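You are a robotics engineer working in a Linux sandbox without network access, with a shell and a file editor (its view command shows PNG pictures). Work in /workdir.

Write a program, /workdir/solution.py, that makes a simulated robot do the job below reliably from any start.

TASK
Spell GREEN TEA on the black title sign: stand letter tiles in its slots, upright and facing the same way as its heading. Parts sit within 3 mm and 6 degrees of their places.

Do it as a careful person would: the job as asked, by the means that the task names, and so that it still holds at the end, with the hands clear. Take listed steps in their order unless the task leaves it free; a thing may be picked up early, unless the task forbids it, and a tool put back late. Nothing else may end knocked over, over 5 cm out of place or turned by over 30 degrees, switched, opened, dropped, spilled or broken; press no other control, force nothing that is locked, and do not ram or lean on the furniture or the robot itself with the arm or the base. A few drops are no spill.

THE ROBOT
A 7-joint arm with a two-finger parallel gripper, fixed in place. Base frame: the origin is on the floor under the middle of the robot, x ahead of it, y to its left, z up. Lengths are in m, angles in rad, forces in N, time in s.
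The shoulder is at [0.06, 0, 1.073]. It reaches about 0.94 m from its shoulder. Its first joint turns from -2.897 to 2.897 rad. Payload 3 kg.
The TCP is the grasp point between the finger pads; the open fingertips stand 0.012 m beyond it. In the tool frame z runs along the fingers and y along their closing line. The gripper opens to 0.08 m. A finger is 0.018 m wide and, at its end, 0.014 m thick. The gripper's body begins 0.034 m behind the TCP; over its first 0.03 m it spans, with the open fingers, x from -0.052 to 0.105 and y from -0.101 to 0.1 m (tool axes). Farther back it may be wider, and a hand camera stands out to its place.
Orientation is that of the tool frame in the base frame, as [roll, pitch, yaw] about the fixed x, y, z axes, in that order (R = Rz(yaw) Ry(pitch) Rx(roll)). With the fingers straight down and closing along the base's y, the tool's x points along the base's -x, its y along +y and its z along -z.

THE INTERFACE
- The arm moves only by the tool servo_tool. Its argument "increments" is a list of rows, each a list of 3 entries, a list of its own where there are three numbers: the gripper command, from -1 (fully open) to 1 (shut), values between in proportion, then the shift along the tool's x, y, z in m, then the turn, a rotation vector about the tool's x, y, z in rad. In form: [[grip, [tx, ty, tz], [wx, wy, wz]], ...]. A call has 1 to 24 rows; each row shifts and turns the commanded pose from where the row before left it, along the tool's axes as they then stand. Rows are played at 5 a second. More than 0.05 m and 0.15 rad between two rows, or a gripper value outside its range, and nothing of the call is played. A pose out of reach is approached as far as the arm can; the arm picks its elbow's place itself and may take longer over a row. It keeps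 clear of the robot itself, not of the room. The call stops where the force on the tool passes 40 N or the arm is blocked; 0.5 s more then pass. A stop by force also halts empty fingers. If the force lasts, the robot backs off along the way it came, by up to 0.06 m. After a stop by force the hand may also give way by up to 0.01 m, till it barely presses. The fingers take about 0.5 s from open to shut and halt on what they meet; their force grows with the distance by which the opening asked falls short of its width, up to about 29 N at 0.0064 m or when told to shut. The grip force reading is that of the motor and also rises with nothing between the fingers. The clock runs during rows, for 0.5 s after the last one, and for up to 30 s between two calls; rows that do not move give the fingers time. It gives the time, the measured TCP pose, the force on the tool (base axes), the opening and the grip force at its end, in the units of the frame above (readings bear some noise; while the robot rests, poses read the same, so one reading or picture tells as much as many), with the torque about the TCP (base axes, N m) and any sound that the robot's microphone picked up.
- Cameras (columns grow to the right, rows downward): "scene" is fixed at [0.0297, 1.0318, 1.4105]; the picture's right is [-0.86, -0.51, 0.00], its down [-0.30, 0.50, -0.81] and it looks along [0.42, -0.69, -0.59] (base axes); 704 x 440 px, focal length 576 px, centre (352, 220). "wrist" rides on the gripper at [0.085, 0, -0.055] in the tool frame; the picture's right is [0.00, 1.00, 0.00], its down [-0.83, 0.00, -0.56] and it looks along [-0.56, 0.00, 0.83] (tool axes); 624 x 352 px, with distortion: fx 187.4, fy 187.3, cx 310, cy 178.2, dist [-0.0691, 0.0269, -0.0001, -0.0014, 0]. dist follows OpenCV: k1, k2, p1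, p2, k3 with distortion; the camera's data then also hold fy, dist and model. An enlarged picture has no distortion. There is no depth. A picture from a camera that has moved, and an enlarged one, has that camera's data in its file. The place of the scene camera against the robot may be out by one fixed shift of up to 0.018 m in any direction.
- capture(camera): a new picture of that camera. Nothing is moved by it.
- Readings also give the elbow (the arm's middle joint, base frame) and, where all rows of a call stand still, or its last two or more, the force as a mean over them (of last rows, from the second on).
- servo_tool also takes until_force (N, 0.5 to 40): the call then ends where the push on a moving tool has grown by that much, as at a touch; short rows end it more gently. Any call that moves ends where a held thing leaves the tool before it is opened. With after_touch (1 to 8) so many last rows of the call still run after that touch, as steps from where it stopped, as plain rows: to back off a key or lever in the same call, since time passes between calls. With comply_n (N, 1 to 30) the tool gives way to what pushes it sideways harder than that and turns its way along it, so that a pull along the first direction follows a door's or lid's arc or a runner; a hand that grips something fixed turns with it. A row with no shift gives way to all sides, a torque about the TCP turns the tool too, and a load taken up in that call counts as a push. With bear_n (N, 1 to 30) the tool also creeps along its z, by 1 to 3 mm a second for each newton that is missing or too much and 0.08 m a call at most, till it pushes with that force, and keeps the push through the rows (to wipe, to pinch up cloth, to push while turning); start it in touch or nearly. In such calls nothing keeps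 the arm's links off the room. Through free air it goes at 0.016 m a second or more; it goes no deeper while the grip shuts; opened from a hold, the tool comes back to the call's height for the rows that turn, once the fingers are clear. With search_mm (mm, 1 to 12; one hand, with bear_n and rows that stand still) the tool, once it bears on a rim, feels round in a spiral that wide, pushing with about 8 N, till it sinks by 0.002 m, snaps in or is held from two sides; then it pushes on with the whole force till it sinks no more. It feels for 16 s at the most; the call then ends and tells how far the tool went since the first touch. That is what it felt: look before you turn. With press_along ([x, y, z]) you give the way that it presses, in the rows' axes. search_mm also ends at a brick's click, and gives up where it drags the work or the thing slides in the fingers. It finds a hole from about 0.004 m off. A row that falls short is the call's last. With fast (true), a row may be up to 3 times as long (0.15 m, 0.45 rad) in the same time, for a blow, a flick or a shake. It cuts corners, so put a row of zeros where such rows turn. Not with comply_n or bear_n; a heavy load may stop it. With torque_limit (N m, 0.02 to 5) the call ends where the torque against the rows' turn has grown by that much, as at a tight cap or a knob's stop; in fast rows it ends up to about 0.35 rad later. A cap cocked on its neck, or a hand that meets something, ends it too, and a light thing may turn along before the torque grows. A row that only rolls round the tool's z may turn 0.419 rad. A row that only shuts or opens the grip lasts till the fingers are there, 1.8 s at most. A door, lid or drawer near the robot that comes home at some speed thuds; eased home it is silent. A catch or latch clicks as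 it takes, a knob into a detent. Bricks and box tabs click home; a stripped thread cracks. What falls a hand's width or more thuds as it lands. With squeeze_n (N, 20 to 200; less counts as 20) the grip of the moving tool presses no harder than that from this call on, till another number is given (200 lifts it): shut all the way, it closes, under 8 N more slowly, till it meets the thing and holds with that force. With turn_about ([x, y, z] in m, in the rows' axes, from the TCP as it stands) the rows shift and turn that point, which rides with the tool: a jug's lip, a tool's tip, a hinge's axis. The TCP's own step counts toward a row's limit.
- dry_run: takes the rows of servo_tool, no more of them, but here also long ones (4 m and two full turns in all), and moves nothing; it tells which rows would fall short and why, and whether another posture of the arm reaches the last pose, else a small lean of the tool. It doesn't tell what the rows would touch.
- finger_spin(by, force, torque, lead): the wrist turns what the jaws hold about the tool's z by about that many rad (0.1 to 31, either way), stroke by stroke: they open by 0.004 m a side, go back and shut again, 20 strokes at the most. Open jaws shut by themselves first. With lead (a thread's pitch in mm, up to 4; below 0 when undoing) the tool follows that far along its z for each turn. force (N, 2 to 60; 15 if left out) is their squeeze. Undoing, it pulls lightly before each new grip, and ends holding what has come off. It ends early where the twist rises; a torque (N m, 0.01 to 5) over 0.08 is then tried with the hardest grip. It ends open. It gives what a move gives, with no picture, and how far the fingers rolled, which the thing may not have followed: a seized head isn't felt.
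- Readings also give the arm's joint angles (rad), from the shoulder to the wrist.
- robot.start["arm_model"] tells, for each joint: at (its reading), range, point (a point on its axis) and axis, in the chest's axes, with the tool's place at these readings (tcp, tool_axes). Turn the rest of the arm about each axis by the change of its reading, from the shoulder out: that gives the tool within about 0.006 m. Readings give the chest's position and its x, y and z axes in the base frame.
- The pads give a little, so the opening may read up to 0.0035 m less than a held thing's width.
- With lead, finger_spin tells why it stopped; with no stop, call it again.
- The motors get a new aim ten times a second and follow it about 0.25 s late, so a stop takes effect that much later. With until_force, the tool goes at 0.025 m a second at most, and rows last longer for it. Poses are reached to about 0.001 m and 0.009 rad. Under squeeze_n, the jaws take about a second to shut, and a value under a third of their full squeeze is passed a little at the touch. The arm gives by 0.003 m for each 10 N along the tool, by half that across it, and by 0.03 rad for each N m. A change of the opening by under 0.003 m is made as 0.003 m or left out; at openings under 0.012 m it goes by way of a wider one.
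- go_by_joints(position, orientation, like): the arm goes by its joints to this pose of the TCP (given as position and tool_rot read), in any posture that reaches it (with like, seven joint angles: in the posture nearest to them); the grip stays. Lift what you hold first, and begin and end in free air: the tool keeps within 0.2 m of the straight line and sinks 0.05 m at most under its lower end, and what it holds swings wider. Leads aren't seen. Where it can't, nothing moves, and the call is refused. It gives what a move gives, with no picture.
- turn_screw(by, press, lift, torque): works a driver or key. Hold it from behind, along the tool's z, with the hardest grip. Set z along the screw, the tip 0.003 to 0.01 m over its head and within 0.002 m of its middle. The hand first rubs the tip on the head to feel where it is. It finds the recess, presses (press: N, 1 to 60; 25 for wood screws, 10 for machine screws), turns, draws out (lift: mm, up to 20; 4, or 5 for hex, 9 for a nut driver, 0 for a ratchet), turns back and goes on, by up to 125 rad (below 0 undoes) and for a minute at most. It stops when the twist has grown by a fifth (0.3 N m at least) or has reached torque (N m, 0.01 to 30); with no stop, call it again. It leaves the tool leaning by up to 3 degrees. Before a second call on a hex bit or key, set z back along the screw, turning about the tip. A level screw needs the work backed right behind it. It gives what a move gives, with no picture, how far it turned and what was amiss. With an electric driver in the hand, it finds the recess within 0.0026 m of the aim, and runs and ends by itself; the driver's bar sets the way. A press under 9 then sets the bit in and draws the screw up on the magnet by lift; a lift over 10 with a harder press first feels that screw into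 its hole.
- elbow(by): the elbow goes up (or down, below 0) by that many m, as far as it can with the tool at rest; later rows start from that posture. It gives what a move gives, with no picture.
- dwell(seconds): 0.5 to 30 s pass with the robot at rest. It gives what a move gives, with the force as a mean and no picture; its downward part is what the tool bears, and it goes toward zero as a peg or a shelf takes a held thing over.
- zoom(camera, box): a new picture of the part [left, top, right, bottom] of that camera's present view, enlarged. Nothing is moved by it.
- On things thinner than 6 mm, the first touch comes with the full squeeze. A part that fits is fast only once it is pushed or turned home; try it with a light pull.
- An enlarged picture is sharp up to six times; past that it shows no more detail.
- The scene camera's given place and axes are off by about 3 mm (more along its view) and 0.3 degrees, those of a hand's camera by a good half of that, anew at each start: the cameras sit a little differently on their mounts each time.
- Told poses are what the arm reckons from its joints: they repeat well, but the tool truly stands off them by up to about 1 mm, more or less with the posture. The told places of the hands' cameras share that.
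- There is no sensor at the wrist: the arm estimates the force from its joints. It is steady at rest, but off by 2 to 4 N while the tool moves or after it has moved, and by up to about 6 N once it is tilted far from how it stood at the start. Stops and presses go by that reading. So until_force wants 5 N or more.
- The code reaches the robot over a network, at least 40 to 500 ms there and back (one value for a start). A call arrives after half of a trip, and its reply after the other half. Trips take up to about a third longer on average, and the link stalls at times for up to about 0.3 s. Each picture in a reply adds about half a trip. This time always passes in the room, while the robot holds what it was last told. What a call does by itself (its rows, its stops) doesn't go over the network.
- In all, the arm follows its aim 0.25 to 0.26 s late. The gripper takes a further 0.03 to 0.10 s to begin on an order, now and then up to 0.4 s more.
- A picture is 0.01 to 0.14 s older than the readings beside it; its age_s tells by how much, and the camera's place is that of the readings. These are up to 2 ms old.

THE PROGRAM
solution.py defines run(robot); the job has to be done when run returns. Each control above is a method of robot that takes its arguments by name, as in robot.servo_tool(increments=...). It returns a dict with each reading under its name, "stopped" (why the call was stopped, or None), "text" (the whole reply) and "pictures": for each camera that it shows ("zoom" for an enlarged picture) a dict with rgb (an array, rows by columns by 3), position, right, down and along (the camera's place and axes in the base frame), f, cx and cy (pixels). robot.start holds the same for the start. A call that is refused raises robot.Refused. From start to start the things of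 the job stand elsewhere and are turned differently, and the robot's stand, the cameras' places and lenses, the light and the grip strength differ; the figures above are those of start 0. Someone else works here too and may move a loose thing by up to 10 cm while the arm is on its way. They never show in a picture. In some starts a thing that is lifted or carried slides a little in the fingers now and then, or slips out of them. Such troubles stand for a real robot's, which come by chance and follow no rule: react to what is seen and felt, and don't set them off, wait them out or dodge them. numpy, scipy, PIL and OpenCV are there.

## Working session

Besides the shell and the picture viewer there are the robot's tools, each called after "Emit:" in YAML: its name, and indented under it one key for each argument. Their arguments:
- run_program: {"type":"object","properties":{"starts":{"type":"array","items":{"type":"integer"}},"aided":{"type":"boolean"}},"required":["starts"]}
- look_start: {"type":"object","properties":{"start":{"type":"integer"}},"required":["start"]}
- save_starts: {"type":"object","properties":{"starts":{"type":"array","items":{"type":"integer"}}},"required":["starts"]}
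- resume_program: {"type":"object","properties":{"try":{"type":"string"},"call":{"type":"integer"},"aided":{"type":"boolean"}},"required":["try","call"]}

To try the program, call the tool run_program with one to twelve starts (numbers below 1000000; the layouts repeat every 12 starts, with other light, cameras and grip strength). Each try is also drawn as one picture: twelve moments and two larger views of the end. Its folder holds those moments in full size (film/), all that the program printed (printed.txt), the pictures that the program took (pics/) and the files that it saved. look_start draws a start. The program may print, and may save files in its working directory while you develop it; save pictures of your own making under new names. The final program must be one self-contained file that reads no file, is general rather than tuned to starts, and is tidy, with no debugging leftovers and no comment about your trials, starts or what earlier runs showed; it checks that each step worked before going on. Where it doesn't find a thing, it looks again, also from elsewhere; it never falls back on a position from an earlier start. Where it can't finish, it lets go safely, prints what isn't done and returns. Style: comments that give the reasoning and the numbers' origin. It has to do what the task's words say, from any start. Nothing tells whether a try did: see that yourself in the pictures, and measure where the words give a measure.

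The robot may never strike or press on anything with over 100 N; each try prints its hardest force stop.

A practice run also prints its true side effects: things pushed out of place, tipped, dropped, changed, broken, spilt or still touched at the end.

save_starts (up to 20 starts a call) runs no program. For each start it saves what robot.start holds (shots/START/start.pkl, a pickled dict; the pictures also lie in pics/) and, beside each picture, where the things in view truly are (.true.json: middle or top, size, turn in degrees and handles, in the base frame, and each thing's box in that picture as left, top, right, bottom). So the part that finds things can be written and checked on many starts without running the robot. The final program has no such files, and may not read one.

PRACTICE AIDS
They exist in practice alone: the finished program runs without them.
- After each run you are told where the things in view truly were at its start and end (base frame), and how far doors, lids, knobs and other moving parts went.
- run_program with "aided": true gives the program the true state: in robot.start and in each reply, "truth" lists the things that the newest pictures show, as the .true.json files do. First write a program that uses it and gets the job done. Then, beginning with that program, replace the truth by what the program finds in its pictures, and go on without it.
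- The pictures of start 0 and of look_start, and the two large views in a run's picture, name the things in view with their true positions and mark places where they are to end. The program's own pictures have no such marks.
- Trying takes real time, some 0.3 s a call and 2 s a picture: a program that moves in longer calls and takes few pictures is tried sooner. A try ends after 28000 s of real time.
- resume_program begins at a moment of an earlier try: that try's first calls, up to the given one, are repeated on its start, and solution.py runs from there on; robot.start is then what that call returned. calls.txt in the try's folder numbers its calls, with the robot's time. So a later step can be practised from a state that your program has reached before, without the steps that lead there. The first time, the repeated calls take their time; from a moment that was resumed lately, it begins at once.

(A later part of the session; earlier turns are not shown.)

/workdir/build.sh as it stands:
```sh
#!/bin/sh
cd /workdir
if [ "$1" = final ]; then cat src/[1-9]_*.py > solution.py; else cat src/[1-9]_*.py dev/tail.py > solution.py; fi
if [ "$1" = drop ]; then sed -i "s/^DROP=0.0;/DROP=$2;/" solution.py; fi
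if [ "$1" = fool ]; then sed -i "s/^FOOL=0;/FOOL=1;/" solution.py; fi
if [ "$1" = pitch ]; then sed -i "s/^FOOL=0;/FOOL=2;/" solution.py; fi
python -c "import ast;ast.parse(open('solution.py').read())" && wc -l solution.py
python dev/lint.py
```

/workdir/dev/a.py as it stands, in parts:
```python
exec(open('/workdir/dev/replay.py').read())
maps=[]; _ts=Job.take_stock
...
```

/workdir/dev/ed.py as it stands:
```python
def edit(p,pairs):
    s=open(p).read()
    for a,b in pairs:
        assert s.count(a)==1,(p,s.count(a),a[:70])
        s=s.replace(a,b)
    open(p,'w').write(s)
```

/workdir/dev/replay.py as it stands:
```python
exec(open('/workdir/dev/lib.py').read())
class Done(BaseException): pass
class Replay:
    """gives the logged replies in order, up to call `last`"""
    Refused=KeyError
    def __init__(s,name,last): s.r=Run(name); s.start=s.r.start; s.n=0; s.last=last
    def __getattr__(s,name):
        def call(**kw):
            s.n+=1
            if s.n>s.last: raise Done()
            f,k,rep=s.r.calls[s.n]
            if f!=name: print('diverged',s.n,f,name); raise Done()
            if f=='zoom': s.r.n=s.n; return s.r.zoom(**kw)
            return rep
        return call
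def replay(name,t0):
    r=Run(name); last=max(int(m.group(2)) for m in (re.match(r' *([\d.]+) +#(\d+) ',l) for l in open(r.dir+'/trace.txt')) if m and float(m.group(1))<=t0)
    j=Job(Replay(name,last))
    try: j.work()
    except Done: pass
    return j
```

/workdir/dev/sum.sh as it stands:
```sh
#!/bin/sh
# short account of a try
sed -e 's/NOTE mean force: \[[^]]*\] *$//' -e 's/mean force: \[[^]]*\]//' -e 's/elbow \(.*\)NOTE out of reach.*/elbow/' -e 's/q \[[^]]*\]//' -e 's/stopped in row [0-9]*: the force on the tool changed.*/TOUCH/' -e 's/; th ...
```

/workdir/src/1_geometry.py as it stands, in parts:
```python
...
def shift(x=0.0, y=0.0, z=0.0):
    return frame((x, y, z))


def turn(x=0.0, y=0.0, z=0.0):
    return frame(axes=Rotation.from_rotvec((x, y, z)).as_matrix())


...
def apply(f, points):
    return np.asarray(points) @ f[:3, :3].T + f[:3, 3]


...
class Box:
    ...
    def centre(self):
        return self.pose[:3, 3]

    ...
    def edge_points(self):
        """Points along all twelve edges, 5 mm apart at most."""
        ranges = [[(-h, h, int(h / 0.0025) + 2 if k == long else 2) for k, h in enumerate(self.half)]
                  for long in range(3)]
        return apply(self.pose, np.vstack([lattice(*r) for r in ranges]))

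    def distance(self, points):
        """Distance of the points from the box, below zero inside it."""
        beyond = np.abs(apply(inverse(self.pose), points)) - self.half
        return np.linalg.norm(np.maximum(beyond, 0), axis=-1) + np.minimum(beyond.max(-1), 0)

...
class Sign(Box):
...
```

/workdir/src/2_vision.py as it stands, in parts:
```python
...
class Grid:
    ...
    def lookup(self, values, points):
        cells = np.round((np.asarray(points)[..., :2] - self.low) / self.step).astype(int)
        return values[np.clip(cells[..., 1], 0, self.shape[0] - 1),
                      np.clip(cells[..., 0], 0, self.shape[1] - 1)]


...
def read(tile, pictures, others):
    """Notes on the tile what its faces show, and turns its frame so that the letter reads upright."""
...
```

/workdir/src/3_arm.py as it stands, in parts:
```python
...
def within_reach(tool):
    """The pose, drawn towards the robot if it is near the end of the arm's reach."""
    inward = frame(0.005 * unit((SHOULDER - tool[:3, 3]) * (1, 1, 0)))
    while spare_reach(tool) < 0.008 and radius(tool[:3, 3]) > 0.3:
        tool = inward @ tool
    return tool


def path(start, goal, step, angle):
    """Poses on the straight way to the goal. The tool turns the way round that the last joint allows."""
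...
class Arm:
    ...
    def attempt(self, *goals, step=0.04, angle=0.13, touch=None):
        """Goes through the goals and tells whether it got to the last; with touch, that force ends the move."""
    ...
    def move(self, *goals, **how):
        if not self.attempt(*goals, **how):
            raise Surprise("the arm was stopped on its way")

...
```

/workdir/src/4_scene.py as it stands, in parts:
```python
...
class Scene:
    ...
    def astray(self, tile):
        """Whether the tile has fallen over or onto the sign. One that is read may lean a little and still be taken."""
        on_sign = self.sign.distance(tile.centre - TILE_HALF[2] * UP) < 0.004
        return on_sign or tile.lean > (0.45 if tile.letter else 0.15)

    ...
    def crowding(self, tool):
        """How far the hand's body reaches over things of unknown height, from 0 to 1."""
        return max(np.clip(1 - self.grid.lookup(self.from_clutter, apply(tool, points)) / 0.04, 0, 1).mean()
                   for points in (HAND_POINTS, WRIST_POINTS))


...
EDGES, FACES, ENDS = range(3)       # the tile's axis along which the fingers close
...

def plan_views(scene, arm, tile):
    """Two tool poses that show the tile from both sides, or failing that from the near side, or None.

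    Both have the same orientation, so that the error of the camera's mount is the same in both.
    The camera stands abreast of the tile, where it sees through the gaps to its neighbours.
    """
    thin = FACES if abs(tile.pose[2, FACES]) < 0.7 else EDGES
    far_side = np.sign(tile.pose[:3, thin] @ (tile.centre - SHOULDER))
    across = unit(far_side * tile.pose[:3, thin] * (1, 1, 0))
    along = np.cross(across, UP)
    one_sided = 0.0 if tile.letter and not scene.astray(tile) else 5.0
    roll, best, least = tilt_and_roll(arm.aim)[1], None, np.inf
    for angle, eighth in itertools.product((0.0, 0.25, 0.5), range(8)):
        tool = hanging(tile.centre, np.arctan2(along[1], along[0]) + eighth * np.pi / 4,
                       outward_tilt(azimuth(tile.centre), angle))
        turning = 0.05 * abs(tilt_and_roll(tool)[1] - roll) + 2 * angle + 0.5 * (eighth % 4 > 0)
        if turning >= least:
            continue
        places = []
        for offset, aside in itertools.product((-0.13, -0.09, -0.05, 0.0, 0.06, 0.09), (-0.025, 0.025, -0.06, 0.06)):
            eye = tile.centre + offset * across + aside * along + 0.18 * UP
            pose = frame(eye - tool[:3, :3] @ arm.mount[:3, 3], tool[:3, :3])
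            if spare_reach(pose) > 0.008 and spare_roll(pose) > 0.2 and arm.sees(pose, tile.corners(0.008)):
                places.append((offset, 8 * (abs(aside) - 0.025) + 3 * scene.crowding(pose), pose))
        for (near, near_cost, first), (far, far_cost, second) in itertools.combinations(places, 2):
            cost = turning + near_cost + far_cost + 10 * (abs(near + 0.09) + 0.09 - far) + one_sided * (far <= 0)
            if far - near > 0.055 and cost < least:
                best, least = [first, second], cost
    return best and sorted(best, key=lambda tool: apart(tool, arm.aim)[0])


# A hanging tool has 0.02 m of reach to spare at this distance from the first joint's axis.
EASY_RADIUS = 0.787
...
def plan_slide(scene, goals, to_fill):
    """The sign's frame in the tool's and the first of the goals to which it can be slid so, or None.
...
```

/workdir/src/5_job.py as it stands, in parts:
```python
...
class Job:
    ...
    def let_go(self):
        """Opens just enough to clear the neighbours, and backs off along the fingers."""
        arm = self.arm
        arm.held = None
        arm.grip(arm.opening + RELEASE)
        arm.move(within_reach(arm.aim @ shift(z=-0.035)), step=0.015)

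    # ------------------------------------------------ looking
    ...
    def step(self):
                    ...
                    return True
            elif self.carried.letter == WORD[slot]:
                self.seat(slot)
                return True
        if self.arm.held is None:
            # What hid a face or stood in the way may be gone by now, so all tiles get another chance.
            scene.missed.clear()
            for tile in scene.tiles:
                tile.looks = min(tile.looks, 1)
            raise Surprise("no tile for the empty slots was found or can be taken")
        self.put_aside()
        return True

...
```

```bash
cd /workdir && cp src/4_scene.py /tmp/4_old.py && cat > /tmp/e.py <<'EOF'
exec(open('dev/ed.py').read())
edit('src/4_scene.py',[
('''"""Two tool poses that show the tile from both sides, or failing that from the near side, or None.''',
 '''"""Two tool poses that show the tile from both sides, or failing that from its lettered side, or None.'''),
("""    one_sided = 0.0 if tile.letter and not scene.astray(tile) else 5.0
""","""    # An unread letter is most likely on the far side. A read one is still checked: half hidden, an E passes for an F.
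    known = tile.letter and not scene.astray(tile)
    lettered, unseen_cost = (-tile.pose[:3, FACES] @ across, 1.5) if known else (1.0, 5.0)
"""),
("""            cost = turning + near_cost + far_cost + 10 * (abs(near + 0.09) + 0.09 - far) + one_sided * (far <= 0)
""","""            cost = turning + near_cost + far_cost + 10 * (abs(near + 0.09) + 0.09 - far)
            cost += unseen_cost * (max(lettered * near, lettered * far) <= 0)
"""),
])
edit('src/5_job.py',[
("""        arm.move(within_reach(arm.aim @ shift(z=-0.035)), step=0.015)
""","""        # The fingertips are clear after 0.023 m, so it does no harm if this falls a little short.
        arm.attempt(within_reach(arm.aim @ shift(z=-0.035)), step=0.015)
"""),
("tile.looks = min(tile.looks, 1)","tile.looks = 0"),
])
EOF
python /tmp/e.py && cat > dev/t22.py <<'EOF'
exec(open('/workdir/dev/replay.py').read())
new=plan_views; s=open('/tmp/4_old.py').read(); exec(s[s.index('def plan_views'):s.index('# A hanging tool has')]); old=plan_views
N=[0,0]
def plan_views(scene,arm,tile):
    a,b=old(scene,arm,tile),new(scene,arm,tile); N[0]+=1
    if not np.allclose(sorted(p[0,3] for p in a),sorted(p[0,3] for p in b)):
        N[1]+=1
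        d=lambda P:'front offs %s crowd %.2f tilt %.2f'%([round(float(-tile.pose[:3,1]@((p@arm.mount)[:3,3]-tile.centre)),2) for p in P],max(scene.crowding(p) for p in P),np.arccos(-P[0][2,2]))
        print(name,tile.letter,np.round(tile.centre[:2],2),'OLD',d(a),'NEW',d(b),flush=True)
    return a
import io,contextlib
for name in sys.argv[1:]:
    try: replay(name,2000)
    except Exception as e: print(name,'ended',type(e).__name__)
print(N)
EOF
(python dev/t22.py 028_start63 $(cd runs; ls -d 021_start4* 021_start5[0-2]) > /tmp/a.txt 2>&1 & python dev/t22.py $(cd runs; ls -d 021_start5[3-9]) > /tmp/b.txt 2>&1; wait); cat /tmp/a.txt /tmp/b.txt | grep -v "^Looking"
```

```text
028_start63 P [0.36 0.7 ] OLD front offs [-0.09, 0.0] crowd 0.15 tilt 0.00 NEW front offs [-0.06, 0.09] crowd 0.21 tilt 0.25
028_start63 S [0.33 0.74] OLD front offs [-0.09, 0.0] crowd 0.27 tilt 0.00 NEW front offs [-0.06, 0.09] crowd 0.20 tilt 0.25
diverged 70 zoom servo_tool
diverged 64 zoom servo_tool
diverged 77 zoom servo_tool
diverged 65 zoom servo_tool
diverged 60 zoom servo_tool
[21, 2]
diverged 99 zoom servo_tool
diverged 45 zoom servo_tool
diverged 77 zoom servo_tool
diverged 105 zoom servo_tool
diverged 75 zoom servo_tool
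diverged 65 zoom servo_tool
diverged 58 zoom servo_tool
[15, 0]
```

```bash
cd /workdir && ./build.sh
```

```text
1905 solution.py
unknown attribute __name__ 1895
unknown attribute __dict__ 1840
unknown attribute _replace 1887
```

Emit:
run_program:
  starts: [72,73,74,75,76,77,78,79,80,81,82,83]

```text
start 72: the program ran to its end; ended at 537 s after 266 calls; force stops 0; side effects: none; picture: runs/032_start72/film.png
truly, at the start (base frame, m): title sign middle [0.586, 0.528, 0.818], turned -79.0 degrees; letter g tile middle [0.816, 0.279, 0.829], turned 126.0 degrees; letter r tile middle [0.353, 0.69, 0.836], turned -51.0 degrees; letter e tile middle [0.294, 0.642, 0.836], turned -51.0 degrees; letter e tile middle [0.383, 0.653, 0.836], turned -51.0 degrees; letter n tile middle [0.74, 0.194, 0.836], turned -48.0 degrees; letter t tile middle [0.265, 0.678, 0.836], turned -51.0 degrees; letter e tile middle [0.734, 0.314, 0.836], turned -48.0 degrees; letter a tile middle [0.721, 0.152, 0.829], turned 124.0 degrees; letter k tile middle [0.709, 0.229, 0.836], turned -48.0 degrees; letter m tile middle [0.324, 0.605, 0.836], turned -51.0 degrees; walnut letter rack middle [0.737, 0.254, 0.808], turned -48.0 degrees; letter l tile middle [0.765, 0.279, 0.836], turned -48.0 degrees
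truly, at the end (base frame, m): title sign middle [0.588, 0.529, 0.818], turned -79.0 degrees; letter g tile middle [0.558, 0.683, 0.851], turned -79.0 degrees; letter r tile middle [0.566, 0.642, 0.851], turned -79.0 degrees; letter e tile middle [0.574, 0.6, 0.851], turned -79.0 degrees; letter e tile middle [0.582, 0.559, 0.851], turned -79.0 degrees; letter n tile middle [0.59, 0.518, 0.851], turned -79.0 degrees; letter t tile middle [0.602, 0.457, 0.851], turned -79.0 degrees; letter e tile middle [0.61, 0.416, 0.851], turned -79.0 degrees; letter a tile middle [0.619, 0.375, 0.851], turned -79.0 degrees; letter m tile middle [0.323, 0.605, 0.836], turned -52.0 degrees; oak letter rack middle [0.324, 0.665, 0.808], turned -52.0 degrees
GREEN TEA stands on the sign.
clock 536 cpu 19 calls 350

start 73: the program ran to its end; ended at 474 s after 265 calls; force stops 0; side effects: none; picture: runs/032_start73/film.png
truly, at the start (base frame, m): title sign middle [0.576, 0.485, 0.818], turned 98.0 degrees; letter g tile middle [0.771, 0.242, 0.829], turned -19.0 degrees; letter r tile middle [0.288, 0.697, 0.836], turned -42.0 degrees; letter e tile middle [0.237, 0.641, 0.836], turned -42.0 degrees; letter e tile middle [0.323, 0.665, 0.836], turned -42.0 degrees; letter n tile middle [0.716, 0.142, 0.836], turned -32.0 degrees; letter t tile middle [0.202, 0.672, 0.836], turned -42.0 degrees; letter e tile middle [0.713, 0.277, 0.829], turned -32.0 degrees; letter a tile middle [0.637, 0.192, 0.836], turned -32.0 degrees; letter m tile middle [0.272, 0.609, 0.836], turned -42.0 degrees; oak letter rack middle [0.263, 0.669, 0.808], turned -42.0 degrees; letter s tile middle [0.253, 0.729, 0.836], turned -42.0 degrees
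truly, at the end (base frame, m): title sign middle [0.573, 0.485, 0.818], turned 98.0 degrees; letter g tile middle [0.596, 0.33, 0.851], turned 99.0 degrees; letter r tile middle [0.59, 0.371, 0.851], turned 98.0 degrees; letter e tile middle [0.556, 0.599, 0.851], turned 98.0 degrees; letter e tile middle [0.584, 0.413, 0.851], turned 98.0 degrees; letter n tile middle [0.571, 0.497, 0.851], turned 98.0 degrees; letter t tile middle [0.562, 0.558, 0.851], turned 99.0 degrees; letter e tile middle [0.578, 0.455, 0.851], turned 98.0 degrees; letter a tile middle [0.55, 0.641, 0.851], turned 98.0 degrees; letter m tile middle [0.27, 0.605, 0.836], turned -40.0 degrees; oak letter rack middle [0.258, 0.664, 0.808], turned -40.0 degrees
GREEN TEA stands on the sign.
clock 474 cpu 17 calls 347

start 74: the program ran to its end; ended at 640 s after 384 calls; force stops 0; side effects: none; picture: runs/032_start74/film.png
truly, at the start (base frame, m): title sign middle [0.712, 0.446, 0.818], turned -122.0 degrees; letter g tile middle [0.863, 0.282, 0.836], turned -43.0 degrees; letter r tile middle [0.392, 0.714, 0.836], turned -66.0 degrees; letter e tile middle [0.323, 0.683, 0.836], turned -66.0 degrees; letter e tile middle [0.411, 0.672, 0.836], turned -66.0 degrees; letter n tile middle [0.812, 0.227, 0.836], turned -43.0 degrees; letter t tile middle [0.303, 0.726, 0.836], turned -66.0 degrees; letter e tile middle [0.795, 0.346, 0.836], turned -43.0 degrees; letter a tile middle [0.743, 0.291, 0.836], turned -43.0 degrees; letter m tile middle [0.342, 0.64, 0.836], turned -66.0 degrees; oak letter rack middle [0.357, 0.699, 0.808], turned -66.0 degrees; letter s tile middle [0.373, 0.757, 0.836], turned -66.0 degrees
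truly, at the end (base frame, m): title sign middle [0.711, 0.447, 0.818], turned -121.0 degrees; letter g tile middle [0.792, 0.582, 0.851], turned -121.0 degrees; letter r tile middle [0.77, 0.546, 0.851], turned -121.0 degrees; letter e tile middle [0.748, 0.51, 0.851], turned -121.0 degrees; letter e tile middle [0.726, 0.474, 0.851], turned -121.0 degrees; letter n tile middle [0.705, 0.437, 0.851], turned -121.0 degrees; letter t tile middle [0.672, 0.384, 0.851], turned -121.0 degrees; letter e tile middle [0.651, 0.348, 0.851], turned -121.0 degrees; letter a tile middle [0.629, 0.313, 0.851], turned -121.0 degrees; letter k tile middle [0.777, 0.259, 0.836], turned -41.0 degrees
Looking again: the tile slipped out of the fingers.
Looking again: the tile slipped out of the fingers.
GREEN TEA stands on the sign.
clock 640 cpu 37 calls 496

start 75: the program ran to its end; ended at 522 s after 319 calls; force stops 0; side effects: none; picture: runs/032_start75/film.png
truly, at the start (base frame, m): title sign middle [0.554, 0.555, 0.818], turned 77.0 degrees; letter g tile middle [0.787, 0.291, 0.836], turned -36.0 degrees; letter r tile middle [0.363, 0.701, 0.836], turned -54.0 degrees; letter e tile middle [0.302, 0.656, 0.836], turned -54.0 degrees; letter e tile middle [0.391, 0.663, 0.836], turned -54.0 degrees; letter n tile middle [0.785, 0.094, 0.829], turned -13.0 degrees; letter t tile middle [0.204, 0.673, 0.829], turned 129.0 degrees; letter e tile middle [0.711, 0.346, 0.836], turned -36.0 degrees; letter a tile middle [0.666, 0.284, 0.836], turned -36.0 degrees
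truly, at the end (base frame, m): title sign middle [0.554, 0.556, 0.818], turned 77.0 degrees; letter g tile middle [0.519, 0.402, 0.851], turned 77.0 degrees; letter r tile middle [0.528, 0.444, 0.851], turned 77.0 degrees; letter e tile middle [0.58, 0.668, 0.851], turned 78.0 degrees; letter e tile middle [0.538, 0.485, 0.851], turned 77.0 degrees; letter n tile middle [0.557, 0.567, 0.851], turned 77.0 degrees; letter t tile middle [0.571, 0.628, 0.851], turned 77.0 degrees; letter e tile middle [0.547, 0.526, 0.851], turned 76.0 degrees; letter a tile middle [0.589, 0.709, 0.851], turned 77.0 degrees; letter m tile middle [0.33, 0.618, 0.836], turned -53.0 degrees; oak letter rack middle [0.334, 0.679, 0.808], turned -53.0 degrees
Looking again: the tile slipped out of the fingers.
GREEN TEA stands on the sign.
clock 522 cpu 23 calls 411

start 76: the program ran to its end; ended at 503 s after 271 calls; force stops 0; side effects: none; picture: runs/032_start76/film.png
truly, at the start (base frame, m): title sign middle [0.602, 0.549, 0.818], turned -74.0 degrees; letter g tile middle [0.79, 0.233, 0.836], turned -41.0 degrees; letter r tile middle [0.29, 0.705, 0.836], turned -54.0 degrees; letter e tile middle [0.229, 0.659, 0.836], turned -54.0 degrees; letter e tile middle [0.318, 0.667, 0.836], turned -54.0 degrees; letter n tile middle [0.741, 0.175, 0.836], turned -41.0 degrees; letter t tile middle [0.201, 0.697, 0.836], turned -54.0 degrees; letter e tile middle [0.719, 0.294, 0.836], turned -41.0 degrees; letter a tile middle [0.669, 0.236, 0.836], turned -41.0 degrees; letter m tile middle [0.257, 0.622, 0.836], turned -54.0 degrees; oak letter rack middle [0.26, 0.682, 0.808], turned -54.0 degrees; letter s tile middle [0.262, 0.742, 0.836],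 turned -54.0 degrees
truly, at the end (base frame, m): title sign middle [0.602, 0.548, 0.818], turned -73.0 degrees; letter g tile middle [0.556, 0.698, 0.851], turned -73.0 degrees; letter r tile middle [0.568, 0.658, 0.851], turned -73.0 degrees; letter e tile middle [0.581, 0.618, 0.851], turned -73.0 degrees; letter e tile middle [0.592, 0.578, 0.851], turned -73.0 degrees; letter n tile middle [0.604, 0.537, 0.851], turned -73.0 degrees; letter t tile middle [0.622, 0.478, 0.851], turned -73.0 degrees; letter e tile middle [0.635, 0.437, 0.851], turned -73.0 degrees; letter a tile middle [0.647, 0.397, 0.851], turned -73.0 degrees; letter m tile middle [0.254, 0.62, 0.836], turned -54.0 degrees; oak letter rack middle [0.257, 0.68, 0.808], turned -53.0 degrees
GREEN TEA stands on the sign.
clock 503 cpu 15 calls 357

start 77: the program ran to its end; ended at 587 s after 307 calls; force stops 0; side effects: none; picture: runs/032_start77/film.png
truly, at the start (base frame, m): title sign middle [0.521, 0.442, 0.818], turned 44.0 degrees; letter g tile middle [0.781, 0.064, 0.836], turned -49.0 degrees; letter r tile middle [0.396, 0.501, 0.836], turned -47.0 degrees; letter e tile middle [0.275, 0.467, 0.829], turned 134.0 degrees; letter e tile middle [0.428, 0.467, 0.836], turned -47.0 degrees; letter n tile middle [0.723, 0.015, 0.836], turned -49.0 degrees; letter t tile middle [0.317, 0.422, 0.829], turned -46.0 degrees; letter e tile middle [0.819, 0.122, 0.829], turned -78.0 degrees; letter a tile middle [0.662, 0.086, 0.836], turned -49.0 degrees; letter k tile middle [0.693, 0.05, 0.836], turned -49.0 degrees; walnut letter rack middle [0.721, 0.075, 0.808], turned -49.0 degrees; letter l tile middle [0.75, 0.1, 0.836], turned -49.0 degrees
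truly, at the end (base frame, m): title sign middle [0.52, 0.443, 0.818], turned 43.0 degrees; letter g tile middle [0.406, 0.335, 0.851], turned 44.0 degrees; letter r tile middle [0.436, 0.364, 0.851], turned 44.0 degrees; letter e tile middle [0.603, 0.523, 0.851], turned 44.0 degrees; letter e tile middle [0.467, 0.393, 0.851], turned 44.0 degrees; letter n tile middle [0.528, 0.451, 0.851], turned 44.0 degrees; letter t tile middle [0.573, 0.494, 0.851], turned 43.0 degrees; letter e tile middle [0.497, 0.422, 0.851], turned 44.0 degrees; letter a tile middle [0.634, 0.552, 0.851], turned 44.0 degrees; letter m tile middle [0.378, 0.414, 0.836], turned -44.0 degrees; letter s tile middle [0.361, 0.533, 0.836], turned -43.0 degrees; oak letter rack middle [0.369, 0.473, 0.808], turned -43.0 degrees; bottle cap middle [0.389, 0.692, 0.916], turned -35.0 degrees; bitters bottle middle [0.389, 0.692, 0.865], turned -35.0 degrees
GREEN TEA stands on the sign.
clock 587 cpu 20 calls 393

start 78: the program ran to its end; ended at 385 s after 227 calls; force stops 0; side effects: none; picture: runs/032_start78/film.png
truly, at the start (base frame, m): title sign middle [0.509, 0.467, 0.818], turned -34.0 degrees; letter g tile middle [0.738, 0.193, 0.836], turned -21.0 degrees; letter r tile middle [0.257, 0.673, 0.836], turned -35.0 degrees; letter e tile middle [0.214, 0.61, 0.836], turned -35.0 degrees; letter e tile middle [0.296, 0.646, 0.836], turned -35.0 degrees; letter n tile middle [0.711, 0.122, 0.836], turned -21.0 degrees; letter t tile middle [0.134, 0.62, 0.829], turned 147.0 degrees; letter e tile middle [0.65, 0.227, 0.836], turned -21.0 degrees; letter a tile middle [0.623, 0.156, 0.836], turned -21.0 degrees; letter m tile middle [0.253, 0.583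, 0.836], turned -35.0 degrees; letter s tile middle [0.219, 0.699, 0.836], turned -35.0 degrees; oak letter rack middle [0.236, 0.641, 0.808], turned -35.0 degrees; bottle cap middle [0.284, 0.798, 0.916], turned -35.0 degrees; bitters bottle middle [0.284, 0.798, 0.865], turned -35.0 degrees
truly, at the end (base frame, m): title sign middle [0.509, 0.467, 0.818], turned -34.0 degrees; letter g tile middle [0.38, 0.556, 0.851], turned -34.0 degrees; letter r tile middle [0.414, 0.533, 0.851], turned -35.0 degrees; letter e tile middle [0.604, 0.402, 0.851], turned -34.0 degrees; letter e tile middle [0.449, 0.509, 0.851], turned -35.0 degrees; letter n tile middle [0.518, 0.461, 0.851], turned -34.0 degrees; letter t tile middle [0.569, 0.426, 0.851], turned -34.0 degrees; letter e tile middle [0.483, 0.485, 0.851], turned -34.0 degrees; letter a tile middle [0.638, 0.379, 0.851], turned -34.0 degrees; letter k tile middle [0.668, 0.14, 0.836], turned -20.0 degrees; letter l tile middle [0.694, 0.211, 0.836], turned -20.0 degrees; walnut letter rack middle [0.681, 0.176, 0.808], turned -20.0 degrees
GREEN TEA stands on the sign.
clock 385 cpu 16 calls 297

start 79: the program ran to its end; ended at 534 s after 271 calls; force stops 0; side effects: none; picture: runs/032_start79/film.png
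truly, at the start (base frame, m): title sign middle [0.504, 0.534, 0.818], turned -159.0 degrees; letter g tile middle [0.77, 0.249, 0.829], turned 129.0 degrees; letter r tile middle [0.153, 0.648, 0.829], turned -83.0 degrees; letter e tile middle [0.24, 0.621, 0.836], turned -67.0 degrees; letter e tile middle [0.328, 0.607, 0.836], turned -67.0 degrees; letter n tile middle [0.706, 0.152, 0.836], turned -45.0 degrees; letter t tile middle [0.222, 0.664, 0.836], turned -67.0 degrees; letter e tile middle [0.717, 0.3, 0.829], turned 140.0 degrees; letter a tile middle [0.593, 0.323, 0.829], turned 148.0 degrees; letter m tile middle [0.258, 0.578, 0.836], turned -67.0 degrees; letter k tile middle [0.673, 0.185, 0.836], turned -45.0 degrees
truly, at the end (base frame, m): title sign middle [0.494, 0.533, 0.818], turned -160.0 degrees; letter g tile middle [0.642, 0.588, 0.851], turned -160.0 degrees; letter r tile middle [0.602, 0.574, 0.851], turned -159.0 degrees; letter e tile middle [0.563, 0.559, 0.851], turned -159.0 degrees; letter e tile middle [0.524, 0.544, 0.851], turned -160.0 degrees; letter n tile middle [0.485, 0.529, 0.851], turned -159.0 degrees; letter t tile middle [0.426, 0.508, 0.851], turned -160.0 degrees; letter e tile middle [0.387, 0.493, 0.851], turned -161.0 degrees; letter a tile middle [0.348, 0.479, 0.851], turned -160.0 degrees; letter k tile middle [0.674, 0.186, 0.836], turned -44.0 degrees; letter l tile middle [0.727, 0.24, 0.836], turned -45.0 degrees; walnut letter rack middle [0.701, 0.213, 0.808], turned -44.0 degrees; letter m tile middle [0.258, 0.578, 0.836], turned -67.0 degrees
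GREEN TEA stands on the sign.
clock 533 cpu 19 calls 359

start 80: the program ran to its end; ended at 592 s after 312 calls; force stops 0; side effects: none; picture: runs/032_start80/film.png
truly, at the start (base frame, m): title sign middle [0.636, 0.481, 0.818], turned -179.0 degrees; letter g tile middle [0.893, 0.164, 0.836], turned -59.0 degrees; letter r tile middle [0.395, 0.634, 0.836], turned -42.0 degrees; letter e tile middle [0.344, 0.578, 0.836], turned -42.0 degrees; letter e tile middle [0.43, 0.602, 0.836], turned -42.0 degrees; letter n tile middle [0.848, 0.09, 0.829], turned -148.0 degrees; letter t tile middle [0.26, 0.604, 0.829], turned -72.0 degrees; letter e tile middle [0.845, 0.245, 0.836], turned -59.0 degrees; letter a tile middle [0.729, 0.217, 0.829], turned -68.0 degrees
truly, at the end (base frame, m): title sign middle [0.636, 0.479, 0.818], turned -179.0 degrees; letter g tile middle [0.793, 0.482, 0.851], turned -179.0 degrees; letter r tile middle [0.751, 0.481, 0.851], turned -179.0 degrees; letter e tile middle [0.709, 0.481, 0.851], turned -179.0 degrees; letter e tile middle [0.667, 0.48, 0.851], turned -179.0 degrees; letter n tile middle [0.625, 0.48, 0.851], turned -179.0 degrees; letter t tile middle [0.563, 0.478, 0.851], turned -178.0 degrees; letter e tile middle [0.521, 0.477, 0.851], turned -179.0 degrees; letter a tile middle [0.479, 0.476, 0.851], turned -179.0 degrees; letter k tile middle [0.769, 0.181, 0.836], turned -59.0 degrees; letter m tile middle [0.376, 0.543, 0.836], turned -43.0 degrees
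GREEN TEA stands on the sign.
clock 592 cpu 21 calls 407

start 81: the program ran to its end; ended at 490 s after 296 calls; force stops 0; side effects: none; picture: runs/032_start81/film.png
truly, at the start (base frame, m): title sign middle [0.477, 0.626, 0.818], turned 53.0 degrees; letter g tile middle [0.787, 0.262, 0.836], turned -65.0 degrees; letter r tile middle [0.303, 0.757, 0.836], turned -28.0 degrees; letter e tile middle [0.267, 0.69, 0.836], turned -28.0 degrees; letter e tile middle [0.344, 0.735, 0.836], turned -28.0 degrees; letter n tile middle [0.718, 0.23, 0.836], turned -65.0 degrees; letter t tile middle [0.225, 0.713, 0.836], turned -28.0 degrees; letter e tile middle [0.747, 0.347, 0.836], turned -65.0 degrees; letter a tile middle [0.678, 0.315, 0.836], turned -65.0 degrees; letter m tile middle [0.308, 0.668, 0.836], turned -28.0 degrees
truly, at the end (base frame, m): title sign middle [0.479, 0.625, 0.818], turned 53.0 degrees; letter g tile middle [0.384, 0.5, 0.851], turned 54.0 degrees; letter r tile middle [0.41, 0.533, 0.851], turned 53.0 degrees; letter e tile middle [0.548, 0.716, 0.851], turned 53.0 degrees; letter e tile middle [0.435, 0.567, 0.851], turned 53.0 degrees; letter n tile middle [0.486, 0.634, 0.851], turned 53.0 degrees; letter t tile middle [0.523, 0.683, 0.851], turned 53.0 degrees; letter e tile middle [0.46, 0.601, 0.851], turned 53.0 degrees; letter a tile middle [0.573, 0.75, 0.851], turned 53.0 degrees; letter m tile middle [0.308, 0.667, 0.836], turned -28.0 degrees; oak letter rack middle [0.283, 0.722, 0.808], turned -28.0 degrees
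truly, parts that move: middle toy truck wheel turns from 0 (shut) to 360 (open) degrees: -0 at the start, -0 to -0 on the way, -0 at the end
GREEN TEA stands on the sign.
clock 490 cpu 15 calls 378

start 82: the program ran to its end; ended at 774 s after 418 calls; force stops 0; side effects: none; picture: runs/032_start82/film.png
truly, at the start (base frame, m): title sign middle [0.532, 0.483, 0.818], turned -142.0 degrees; letter g tile middle [0.903, 0.117, 0.829], turned 133.0 degrees; letter r tile middle [0.4, 0.608, 0.829], turned -70.0 degrees; letter e tile middle [0.326, 0.512, 0.836], turned -43.0 degrees; letter e tile middle [0.412, 0.535, 0.836], turned -43.0 degrees; letter n tile middle [0.774, 0.039, 0.836], turned -55.0 degrees; letter t tile middle [0.292, 0.544, 0.836], turned -43.0 degrees; letter e tile middle [0.781, 0.159, 0.836], turned -55.0 degrees; letter a tile middle [0.719, 0.115, 0.836], turned -55.0 degrees; letter m tile middle [0.36, 0.48, 0.836], turned -43.0 degrees; oak letter rack middle [0.352, 0.54, 0.808], turned -43.0 degrees; letter s tile middle [0.344, 0.6, 0.836], turned -43.0 degrees; bottle cap middle [0.425, 0.728, 0.916], turned -35.0 degrees
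truly, at the end (base frame, m): title sign middle [0.532, 0.483, 0.818], turned -143.0 degrees; letter g tile middle [0.657, 0.578, 0.851], turned -143.0 degrees; letter r tile middle [0.624, 0.553, 0.851], turned -142.0 degrees; letter e tile middle [0.59, 0.528, 0.851], turned -143.0 degrees; letter e tile middle [0.557, 0.502, 0.851], turned -142.0 degrees; letter n tile middle [0.524, 0.477, 0.851], turned -143.0 degrees; letter t tile middle [0.475, 0.438, 0.851], turned -141.0 degrees; letter e tile middle [0.441, 0.413, 0.851], turned -143.0 degrees; letter a tile middle [0.408, 0.388, 0.851], turned -143.0 degrees; letter m tile middle [0.359, 0.479, 0.836], turned -43.0 degrees; oak letter rack middle [0.35, 0.538, 0.808], turned -43.0 degrees
Looking again: the tile did not go into its slot.
Looking again: the tile slipped out of the fingers.
GREEN TEA stands on the sign.
clock 774 cpu 43 calls 535

start 83: the program ran to its end; ended at 423 s after 260 calls; force stops 0; side effects: none; picture: runs/032_start83/film.png
truly, at the start (base frame, m): title sign middle [0.608, 0.468, 0.818], turned -88.0 degrees; letter g tile middle [0.84, 0.113, 0.836], turned -51.0 degrees; letter r tile middle [0.348, 0.568, 0.836], turned -45.0 degrees; letter e tile middle [0.294, 0.514, 0.836], turned -45.0 degrees; letter e tile middle [0.255, 0.613, 0.829], turned -148.0 degrees; letter n tile middle [0.781, 0.065, 0.836], turned -51.0 degrees; letter t tile middle [0.261, 0.547, 0.836], turned -45.0 degrees; letter e tile middle [0.78, 0.186, 0.836], turned -51.0 degrees; letter a tile middle [0.721, 0.138, 0.836], turned -51.0 degrees; letter m tile middle [0.327, 0.481, 0.836], turned -45.0 degrees; oak letter rack middle [0.321, 0.541, 0.808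], turned -45.0 degrees; letter s tile middle [0.315, 0.601, 0.836], turned -45.0 degrees
truly, at the end (base frame, m): title sign middle [0.607, 0.469, 0.818], turned -88.0 degrees; letter g tile middle [0.603, 0.626, 0.851], turned -89.0 degrees; letter r tile middle [0.604, 0.584, 0.851], turned -88.0 degrees; letter e tile middle [0.605, 0.542, 0.851], turned -88.0 degrees; letter e tile middle [0.606, 0.5, 0.851], turned -89.0 degrees; letter n tile middle [0.607, 0.458, 0.851], turned -88.0 degrees; letter t tile middle [0.609, 0.396, 0.851], turned -88.0 degrees; letter e tile middle [0.61, 0.354, 0.851], turned -88.0 degrees; letter a tile middle [0.611, 0.312, 0.851], turned -88.0 degrees; letter m tile middle [0.327, 0.48, 0.836], turned -45.0 degrees; oak letter rack middle [0.32, 0.54, 0.808], turned -45.0 degrees; letter s tile middle [0.314, 0.601, 0.836], turned -45.0 degrees
GREEN TEA stands on the sign.
clock 423 cpu 19 calls 342
```

```bash
cd /workdir; grep -E '< locate_sign|< measure_sign|> slide|it sank|gave up|drag|lower_into False' runs/032_start79/trace.txt | sed -e 's/q \[[^]]*\]//' | cut -c1-140; echo; sh dev/sum.sh runs/032_start82 170 '|measure_held|> seat' | head -50
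```

```text
  24.2 < locate_sign  (0.5039 0.5368 0.8175 yaw -159.6 tilt 0.1)set()
  24.2 > slide_sign [281] [0 1]
  41.2 < measure_sign  (0.5040 0.5370 0.8177 yaw -159.5 tilt 0.0)
  70.1 < locate_sign  (0.4230 0.5386 0.8173 yaw -165.2 tilt 0.1)set()
 124.5 < measure_sign  (0.4239 0.5396 0.8166 yaw -165.2 tilt 0.1)
 168.3 < measure_sign  (0.4236 0.5392 0.8175 yaw -165.2 tilt 0.0)
 184.8 > slide_back
 194.5 < locate_sign  (0.4233 0.5389 0.8172 yaw -165.2 tilt 0.0){0, 1}
 194.5 > slide_sign [10] []
 202.6 < measure_sign  (0.4238 0.5390 0.8171 yaw -165.2 tilt 0.1)
 231.5 < locate_sign  (0.4943 0.5357 0.8173 yaw -159.6 tilt 0.1){0, 1}
 259.2 < measure_sign  (0.4945 0.5362 0.8177 yaw -159.6 tilt 0.0)
 303.0 < measure_sign  (0.4948 0.5359 0.8173 yaw -159.6 tilt 0.0)
 354.3 < measure_sign  (0.4947 0.5360 0.8178 yaw -159.6 tilt 0.1)
 400.5 < measure_sign  (0.4948 0.5359 0.8171 yaw -159.6 tilt 0.1)
 449.2 < measure_sign  (0.4949 0.5359 0.8169 yaw -159.6 tilt 0.1)
 465.0       #236 3 [0.3867, 0.4927, 0.8705] F [1.0, -0.9, 1.9] w 0.0141  stopped in row 3: it sank and bears again, or is held from two sid
 502.8 < measure_sign  (0.4948 0.5356 0.8174 yaw -159.7 tilt 0.1)
 529.5 < locate_sign  (0.4942 0.5358 0.8184 yaw -159.6 tilt 0.0){0, 1, 2, 3, 4, 5, 6, 7}

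  23.4 > slide_sign [323] [0]
  96.2 > seat 0
 102.4 > measure_held
 102.4 < measure_held True [11.   -0.94 25.63] [-0.06 15.19 -0.05]
 125.4 > slide_sign [9] []
 175.1 > seat 1
 181.2 > measure_held
 181.2 < measure_held True [ 2.44 -0.86 16.19] [-0.16 -0.15 -0.  ]
 194.8       #108 3 [0.6222, 0.5517, 0.87] F [-1.0, 0.0, 1.2] w 0.0139  stopped in row 3: it sank and bears again, or is held from two sides  | the tool went since the fi
 221.3 > seat 2
 228.0 > measure_held
 228.0 < measure_held True [ 6.38 -0.78 18.  ] [-0.36  0.25 -0.04]
 268.4 > seat 3
 276.5 > measure_held
 276.5 < measure_held True [ 5.21 -0.88 17.25] [-0.18  0.04 -0.03]
 290.5       #162 3 [0.5588, 0.5032, 0.8699] F [1.1, -0.1, 0.3] w 0.0139  stopped in row 3: it sank and bears again, or is held from two sides  | the tool went since the 
 320.0 > seat 4
 333.5 > measure_held
 333.5 < measure_held True [ 3.49 -0.85 16.9 ] [-0.24 -0.34 -0.  ]
 349.3       #191 3 [0.5237, 0.4763, 0.8695] F [0.1, -0.1, 1.2] w 0.0139  stopped in row 3: it sank and bears again, or is held from two sides  | the tool went since the 
 370.9 > seat 5
 377.7 > measure_held
 377.7 < measure_held True [ 2.61 -0.86 17.99] [-0.19 -0.04 -0.01]
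 391.4       #216 3 [0.4741, 0.4381, 0.8708] F [0.6, 0.2, 0.8] w 0.0139  stopped in row 3: it sank and bears again, or is held from two sides  | the tool went since the f
 419.5 > seat 6
 433.8 > measure_held
 433.8 < measure_held True [ 5.68 -0.8  30.76] [-0.18  0.22 -0.01]
 464.8 < lower_into False 
 471.1 > measure_held
 471.1 < measure_held True [-0.37 -0.59 29.88] [ -0.64 -11.34   0.02]
 471.1 > put_aside
 471.1 > set_down (0.6000 0.3500 0.8290 yaw -57.1 tilt 0.0)
 481.9 > measure_held
 481.9 < measure_held True [-0.65 -0.63 30.08] [-6.400e-01 -1.108e+01 -1.000e-02]
 557.7 > seat 6
 566.4 > measure_held
 566.4 < measure_held True [ 4.89 -0.82 19.11] [-0.27 -0.07 -0.01]
 581.0       #313 3 [0.4422, 0.4143, 0.872] F [1.0, 0.5, 1.4] w 0.0139  stopped in row 3: it sank and bears again, or is held from two sides  | the tool went since the fi
 608.7 > seat 7
 610.1       #330 24 [0.7161, 0.1157, 0.9495] F [0.4, 0.4, 0.5] w 0.0  stopped in row 4: the held thing left the tool; the commanded pose is now the measured one 
 638.0 > stand_up Tile[A 0.90 (0.6765 0.1697 0.8325 yaw 126.2 tilt 0.0) up [ 0. -0. -1.] rim 0.800 sc 1.00]
 653.3 > stand_up Tile[A 0.92 (0.6810 0.1691 0.8308 yaw 126.8 tilt 0.0) up [ 0. -0. -1.] rim 0.800 sc 1.00]
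 671.8 > set_down (0.6000 0.2500 0.8180 yaw 84.8 tilt 90.0)
 679.4 > measure_held
 679.4 < measure_held True [ 2.03 -0.84 22.52] [ 1.7307e+02  2.0000e-02 -4.9280e+01]
 686.4 > stand_up Tile[A 0.92 (0.6000 0.2500 0.8180 yaw 84.8 tilt 90.0) up [1. 0. 0.] rim 0.800 sc 1.00]
 692.6 > stand_up Tile[A 0.92 (0.5990 0.2488 0.8180 yaw -16.1 tilt 90.0) up [ 1.  0. -0.] rim 0.800 sc 1.00]
 703.9 > set_down (0.5500 0.3500 0.8290 yaw -84.5 tilt 0.0)
 713.2 > measure_held
 713.2 < measure_held True [-22.84  -0.78  10.25] [-1.00e-01 -7.98e+01 -4.00e-02]
```

```bash
cd /workdir && awk '$1>202 && $1<226' runs/032_start79/trace.txt | sed -e 's/q \[[^]]*\]//' -e 's/NOTE mean.*//' | cut -c1-150; echo; awk '$1>41 && $1<62' runs/032_start79/trace.txt | sed -e 's/q \[[^]]*\]//' -e 's/NOTE mean.*//' | cut -c1-150; cat > dev/u.py <<'EOF'
exec(open('/workdir/dev/replay.py').read())
j=replay('032_start79',194.5); sc=j.scene
rim=Sign(np.eye(4)).edge_points(); rim=rim[rim[:,2]>0]
way = path(j.home @ turn(x=np.pi), sc.sign.pose @ turn(x=np.pi), 0.01, 0.05)
for g in [j.home]+[p@turn(x=np.pi) for p in way][:3]:
    P=apply(g,rim); v=sc.grid.lookup(sc.room,P); print(g[:2,3].round(4)*1000,'room %.4f'%v.min(),P[v.argmin()].round(3)*1000,'tiles %.3f'%min(t.distance(P).min() for t in sc.tiles), plan_slide(sc,[g],[]) is not None)
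EOF
python dev/u.py
```

```text
 202.6       #102 6 [0.4103, 0.5819, 0.9502] F [0.8, -0.5, 0.7] w 0.0279   
 202.6       #103 zoom {'camera': 'wrist', 'box': [198, 68, 309, 209]}
 202.6    fit Sign 0.92
 202.6 < measure_sign  (0.4238 0.5390 0.8171 yaw -165.2 tilt 0.1)
 202.6       #104 dry every row is in reach
 205.5       #105 1 [0.4104, 0.5818, 0.9503] F [0.7, -0.4, 0.9] w 0.0801   
 207.7       #106 6 [0.423, 0.5384, 0.87] F [0.6, -1.3, 0.8] w 0.0801   
 210.4       #107 8 [0.4225, 0.5382, 0.8353] F [0.5, 0.2, 2.3] w 0.0801   
 212.2       #108 1 [0.4229, 0.5375, 0.835] F [-1.0, -2.3, 8.0] w 0.0621   
 217.2       #109 20 [0.5019, 0.5361, 0.8423] F [-6.0, 0.6, -1.3] w 0.0618   
 219.1       #110 8 [0.5026, 0.5359, 0.8424] F [-1.7, -2.7, -5.1] w 0.0618  stopped in row 5: the force on the tool changed by as much as was asked; t
 220.3       #111 1 [0.5028, 0.5363, 0.8429] F [-0.3, -1.1, 1.1] w 0.0759   
 222.2       #112 4 [0.503, 0.5361, 0.8777] F [0.0, 0.2, -0.5] w 0.0759   
 222.2 > look_around [0.50261705 0.53569152 0.82340115]
 225.2       #113 10 [0.3783, 0.5935, 1.1005] F [0.9, -1.1, 0.2] w 0.0759   
 225.2       #114 zoom {'camera': 'wrist', 'box': [110, 0, 510, 225]}

  41.2       #18 6 [0.486, 0.5791, 0.9517] F [-0.5, -0.3, 0.9] w 0.0801   
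  41.2       #19 zoom {'camera': 'wrist', 'box': [196, 68, 307, 208]}
  41.2    fit Sign 0.96
  41.2 < measure_sign  (0.5040 0.5370 0.8177 yaw -159.5 tilt 0.0)
  41.2       #20 dry every row is in reach
  43.9       #21 1 [0.4862, 0.5789, 0.9517] F [-0.5, -0.4, 0.8] w 0.0801   
  46.1       #22 6 [0.5047, 0.5364, 0.8715] F [-0.7, -0.5, 0.2] w 0.0801   
  48.7       #23 8 [0.5049, 0.5367, 0.8372] F [0.4, -0.4, 1.0] w 0.0801   
  50.6       #24 1 [0.5054, 0.5361, 0.8368] F [1.7, -4.0, 1.7] w 0.0621   
  55.6       #25 20 [0.4251, 0.5371, 0.8417] F [0.2, 0.4, -11.1] w 0.0618   
  57.7       #26 8 [0.4251, 0.5366, 0.8367] F [-1.4, -0.4, -7.5] w 0.0618  stopped in row 6: the force on the tool changed by as much as was asked; th
  59.1       #27 1 [0.4252, 0.5368, 0.837] F [-0.7, -0.6, 0.5] w 0.0759   
  60.9       #28 4 [0.4251, 0.537, 0.8713] F [-1.1, -1.0, 1.0] w 0.0759   
  60.9 > look_around [0.42512676 0.53649717 0.8177003 ]
[504. 537.] room 0.0424 [676. 634. 836.] tiles 0.079 True
[495.  537.2] room 0.0461 [668. 633. 836.] tiles 0.073 True
[486.  537.4] room 0.0492 [338. 519. 836.] tiles 0.067 True
[477.1 537.6] room 0.0430 [282. 505. 835.] tiles 0.061 True
```

```bash
cd /workdir && cat build.sh && wc -l src/*.py && grep -n "def slide_back" -A45 src/5_job.py && grep -n "def apart" -A12 src/*.py
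```

```text
#!/bin/sh
cd /workdir
if [ "$1" = final ]; then cat src/[1-9]_*.py > solution.py; else cat src/[1-9]_*.py dev/tail.py > solution.py; fi
if [ "$1" = drop ]; then sed -i "s/^DROP=0.0;/DROP=$2;/" solution.py; fi
if [ "$1" = fool ]; then sed -i "s/^FOOL=0;/FOOL=1;/" solution.py; fi
if [ "$1" = pitch ]; then sed -i "s/^FOOL=0;/FOOL=2;/" solution.py; fi
python -c "import ast;ast.parse(open('solution.py').read())" && wc -l solution.py
python dev/lint.py
  229 src/1_geometry.py
  471 src/2_vision.py
  233 src/3_arm.py
  353 src/4_scene.py
  500 src/5_job.py
 1786 total
401:    def slide_back(self):
402-        view = self.look_around(self.home[:3, 3])
403-        self.locate_sign(*view)
404-        self.take_stock(*view)
405-        # If something has been put in its place, it goes as far back as there is room.
406-        way = path(self.home @ turn(x=np.pi), self.scene.sign.pose @ turn(x=np.pi), 0.01, 0.05)
407-        if not self.slide_sign([self.home] + [pose @ turn(x=np.pi) for pose in way], []):
408-            raise Surprise("the sign cannot be slid back")
409-        # Where one end drags, the sign lags behind the hand by up to a sixth of its turn.
410-        if apart(self.scene.sign.pose, self.home)[1] > 0.025:
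411-            self.slide_sign([self.home], [])
412-        self.home = None
413-
414-    # ------------------------------------------------ the whole
415-
416-    def step(self):
417-        """Does what is next, and tells whether anything was left to do."""
418-        scene = self.scene
419-        if self.arm.held is None:
420-            for tile in scene.tiles:
421-                if scene.astray(tile) and tile.moves < MOST_MOVES and scene.misses(tile) < 3 and self.stand_up(tile):
422-                    return True
423-        if self.home is None:
424-            self.far = far_slots(scene.sign.pose, scene.empty)
425-        far = [slot for slot in self.far if slot in scene.empty]
426-        if self.home is not None and not far:
427-            self.slide_back()
428-            return True
429-        if not scene.empty:
430-            self.locate_sign(*self.look_around(scene.sign.centre))
431-            return bool(scene.empty)
432-        if self.arm.held is None and far_slots(scene.sign.pose, far):
433-            # A leaning tool can make up for some of the distance, should there be no room for a longer slide.
434-            for limit in EASY_RADIUS + np.array([0.0, 0.03, 0.06]):
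435-                if max(radius(scene.sign.seat(slot)[:3, 3]) for slot in far) > limit + 0.008:
436-                    if self.slide_sign(work_places(scene, far, limit), far):
437-                        return True
438-        # From far to near, so that the near end stays free to grip the sign by.
439-        for slot in sorted(far or scene.empty, key=lambda slot: -radius(scene.sign.seat(slot)[:3, 3])):
440-            if self.arm.held is None:
441-                if self.work_on(slot):
442-                    return True
443-            elif self.carried.letter == WORD[slot]:
444-                self.seat(slot)
445-                return True
446-        if self.arm.held is None:
src/1_geometry.py:75:def apart(a, b):
src/1_geometry.py-76-    """Distance and angle between two frames."""
src/1_geometry.py-77-    return np.linalg.norm(a[:3, 3] - b[:3, 3]), np.linalg.norm(rotation_vector(inverse(a) @ b))
src/1_geometry.py-78-
src/1_geometry.py-79-
src/1_geometry.py-80-def unit(v):
src/1_geometry.py-81-    return v / np.maximum(np.linalg.norm(v, axis=-1, keepdims=True), 1e-12)
src/1_geometry.py-82-
src/1_geometry.py-83-
src/1_geometry.py-84-def lattice(*ranges):
src/1_geometry.py-85-    """All points of a grid; each range is (first, last, count)."""
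src/1_geometry.py-86-    axes = np.meshgrid(*[np.linspace(*r) for r in ranges], indexing="ij")
src/1_geometry.py-87-    return np.stack(axes, -1).reshape(-1, len(ranges))
```

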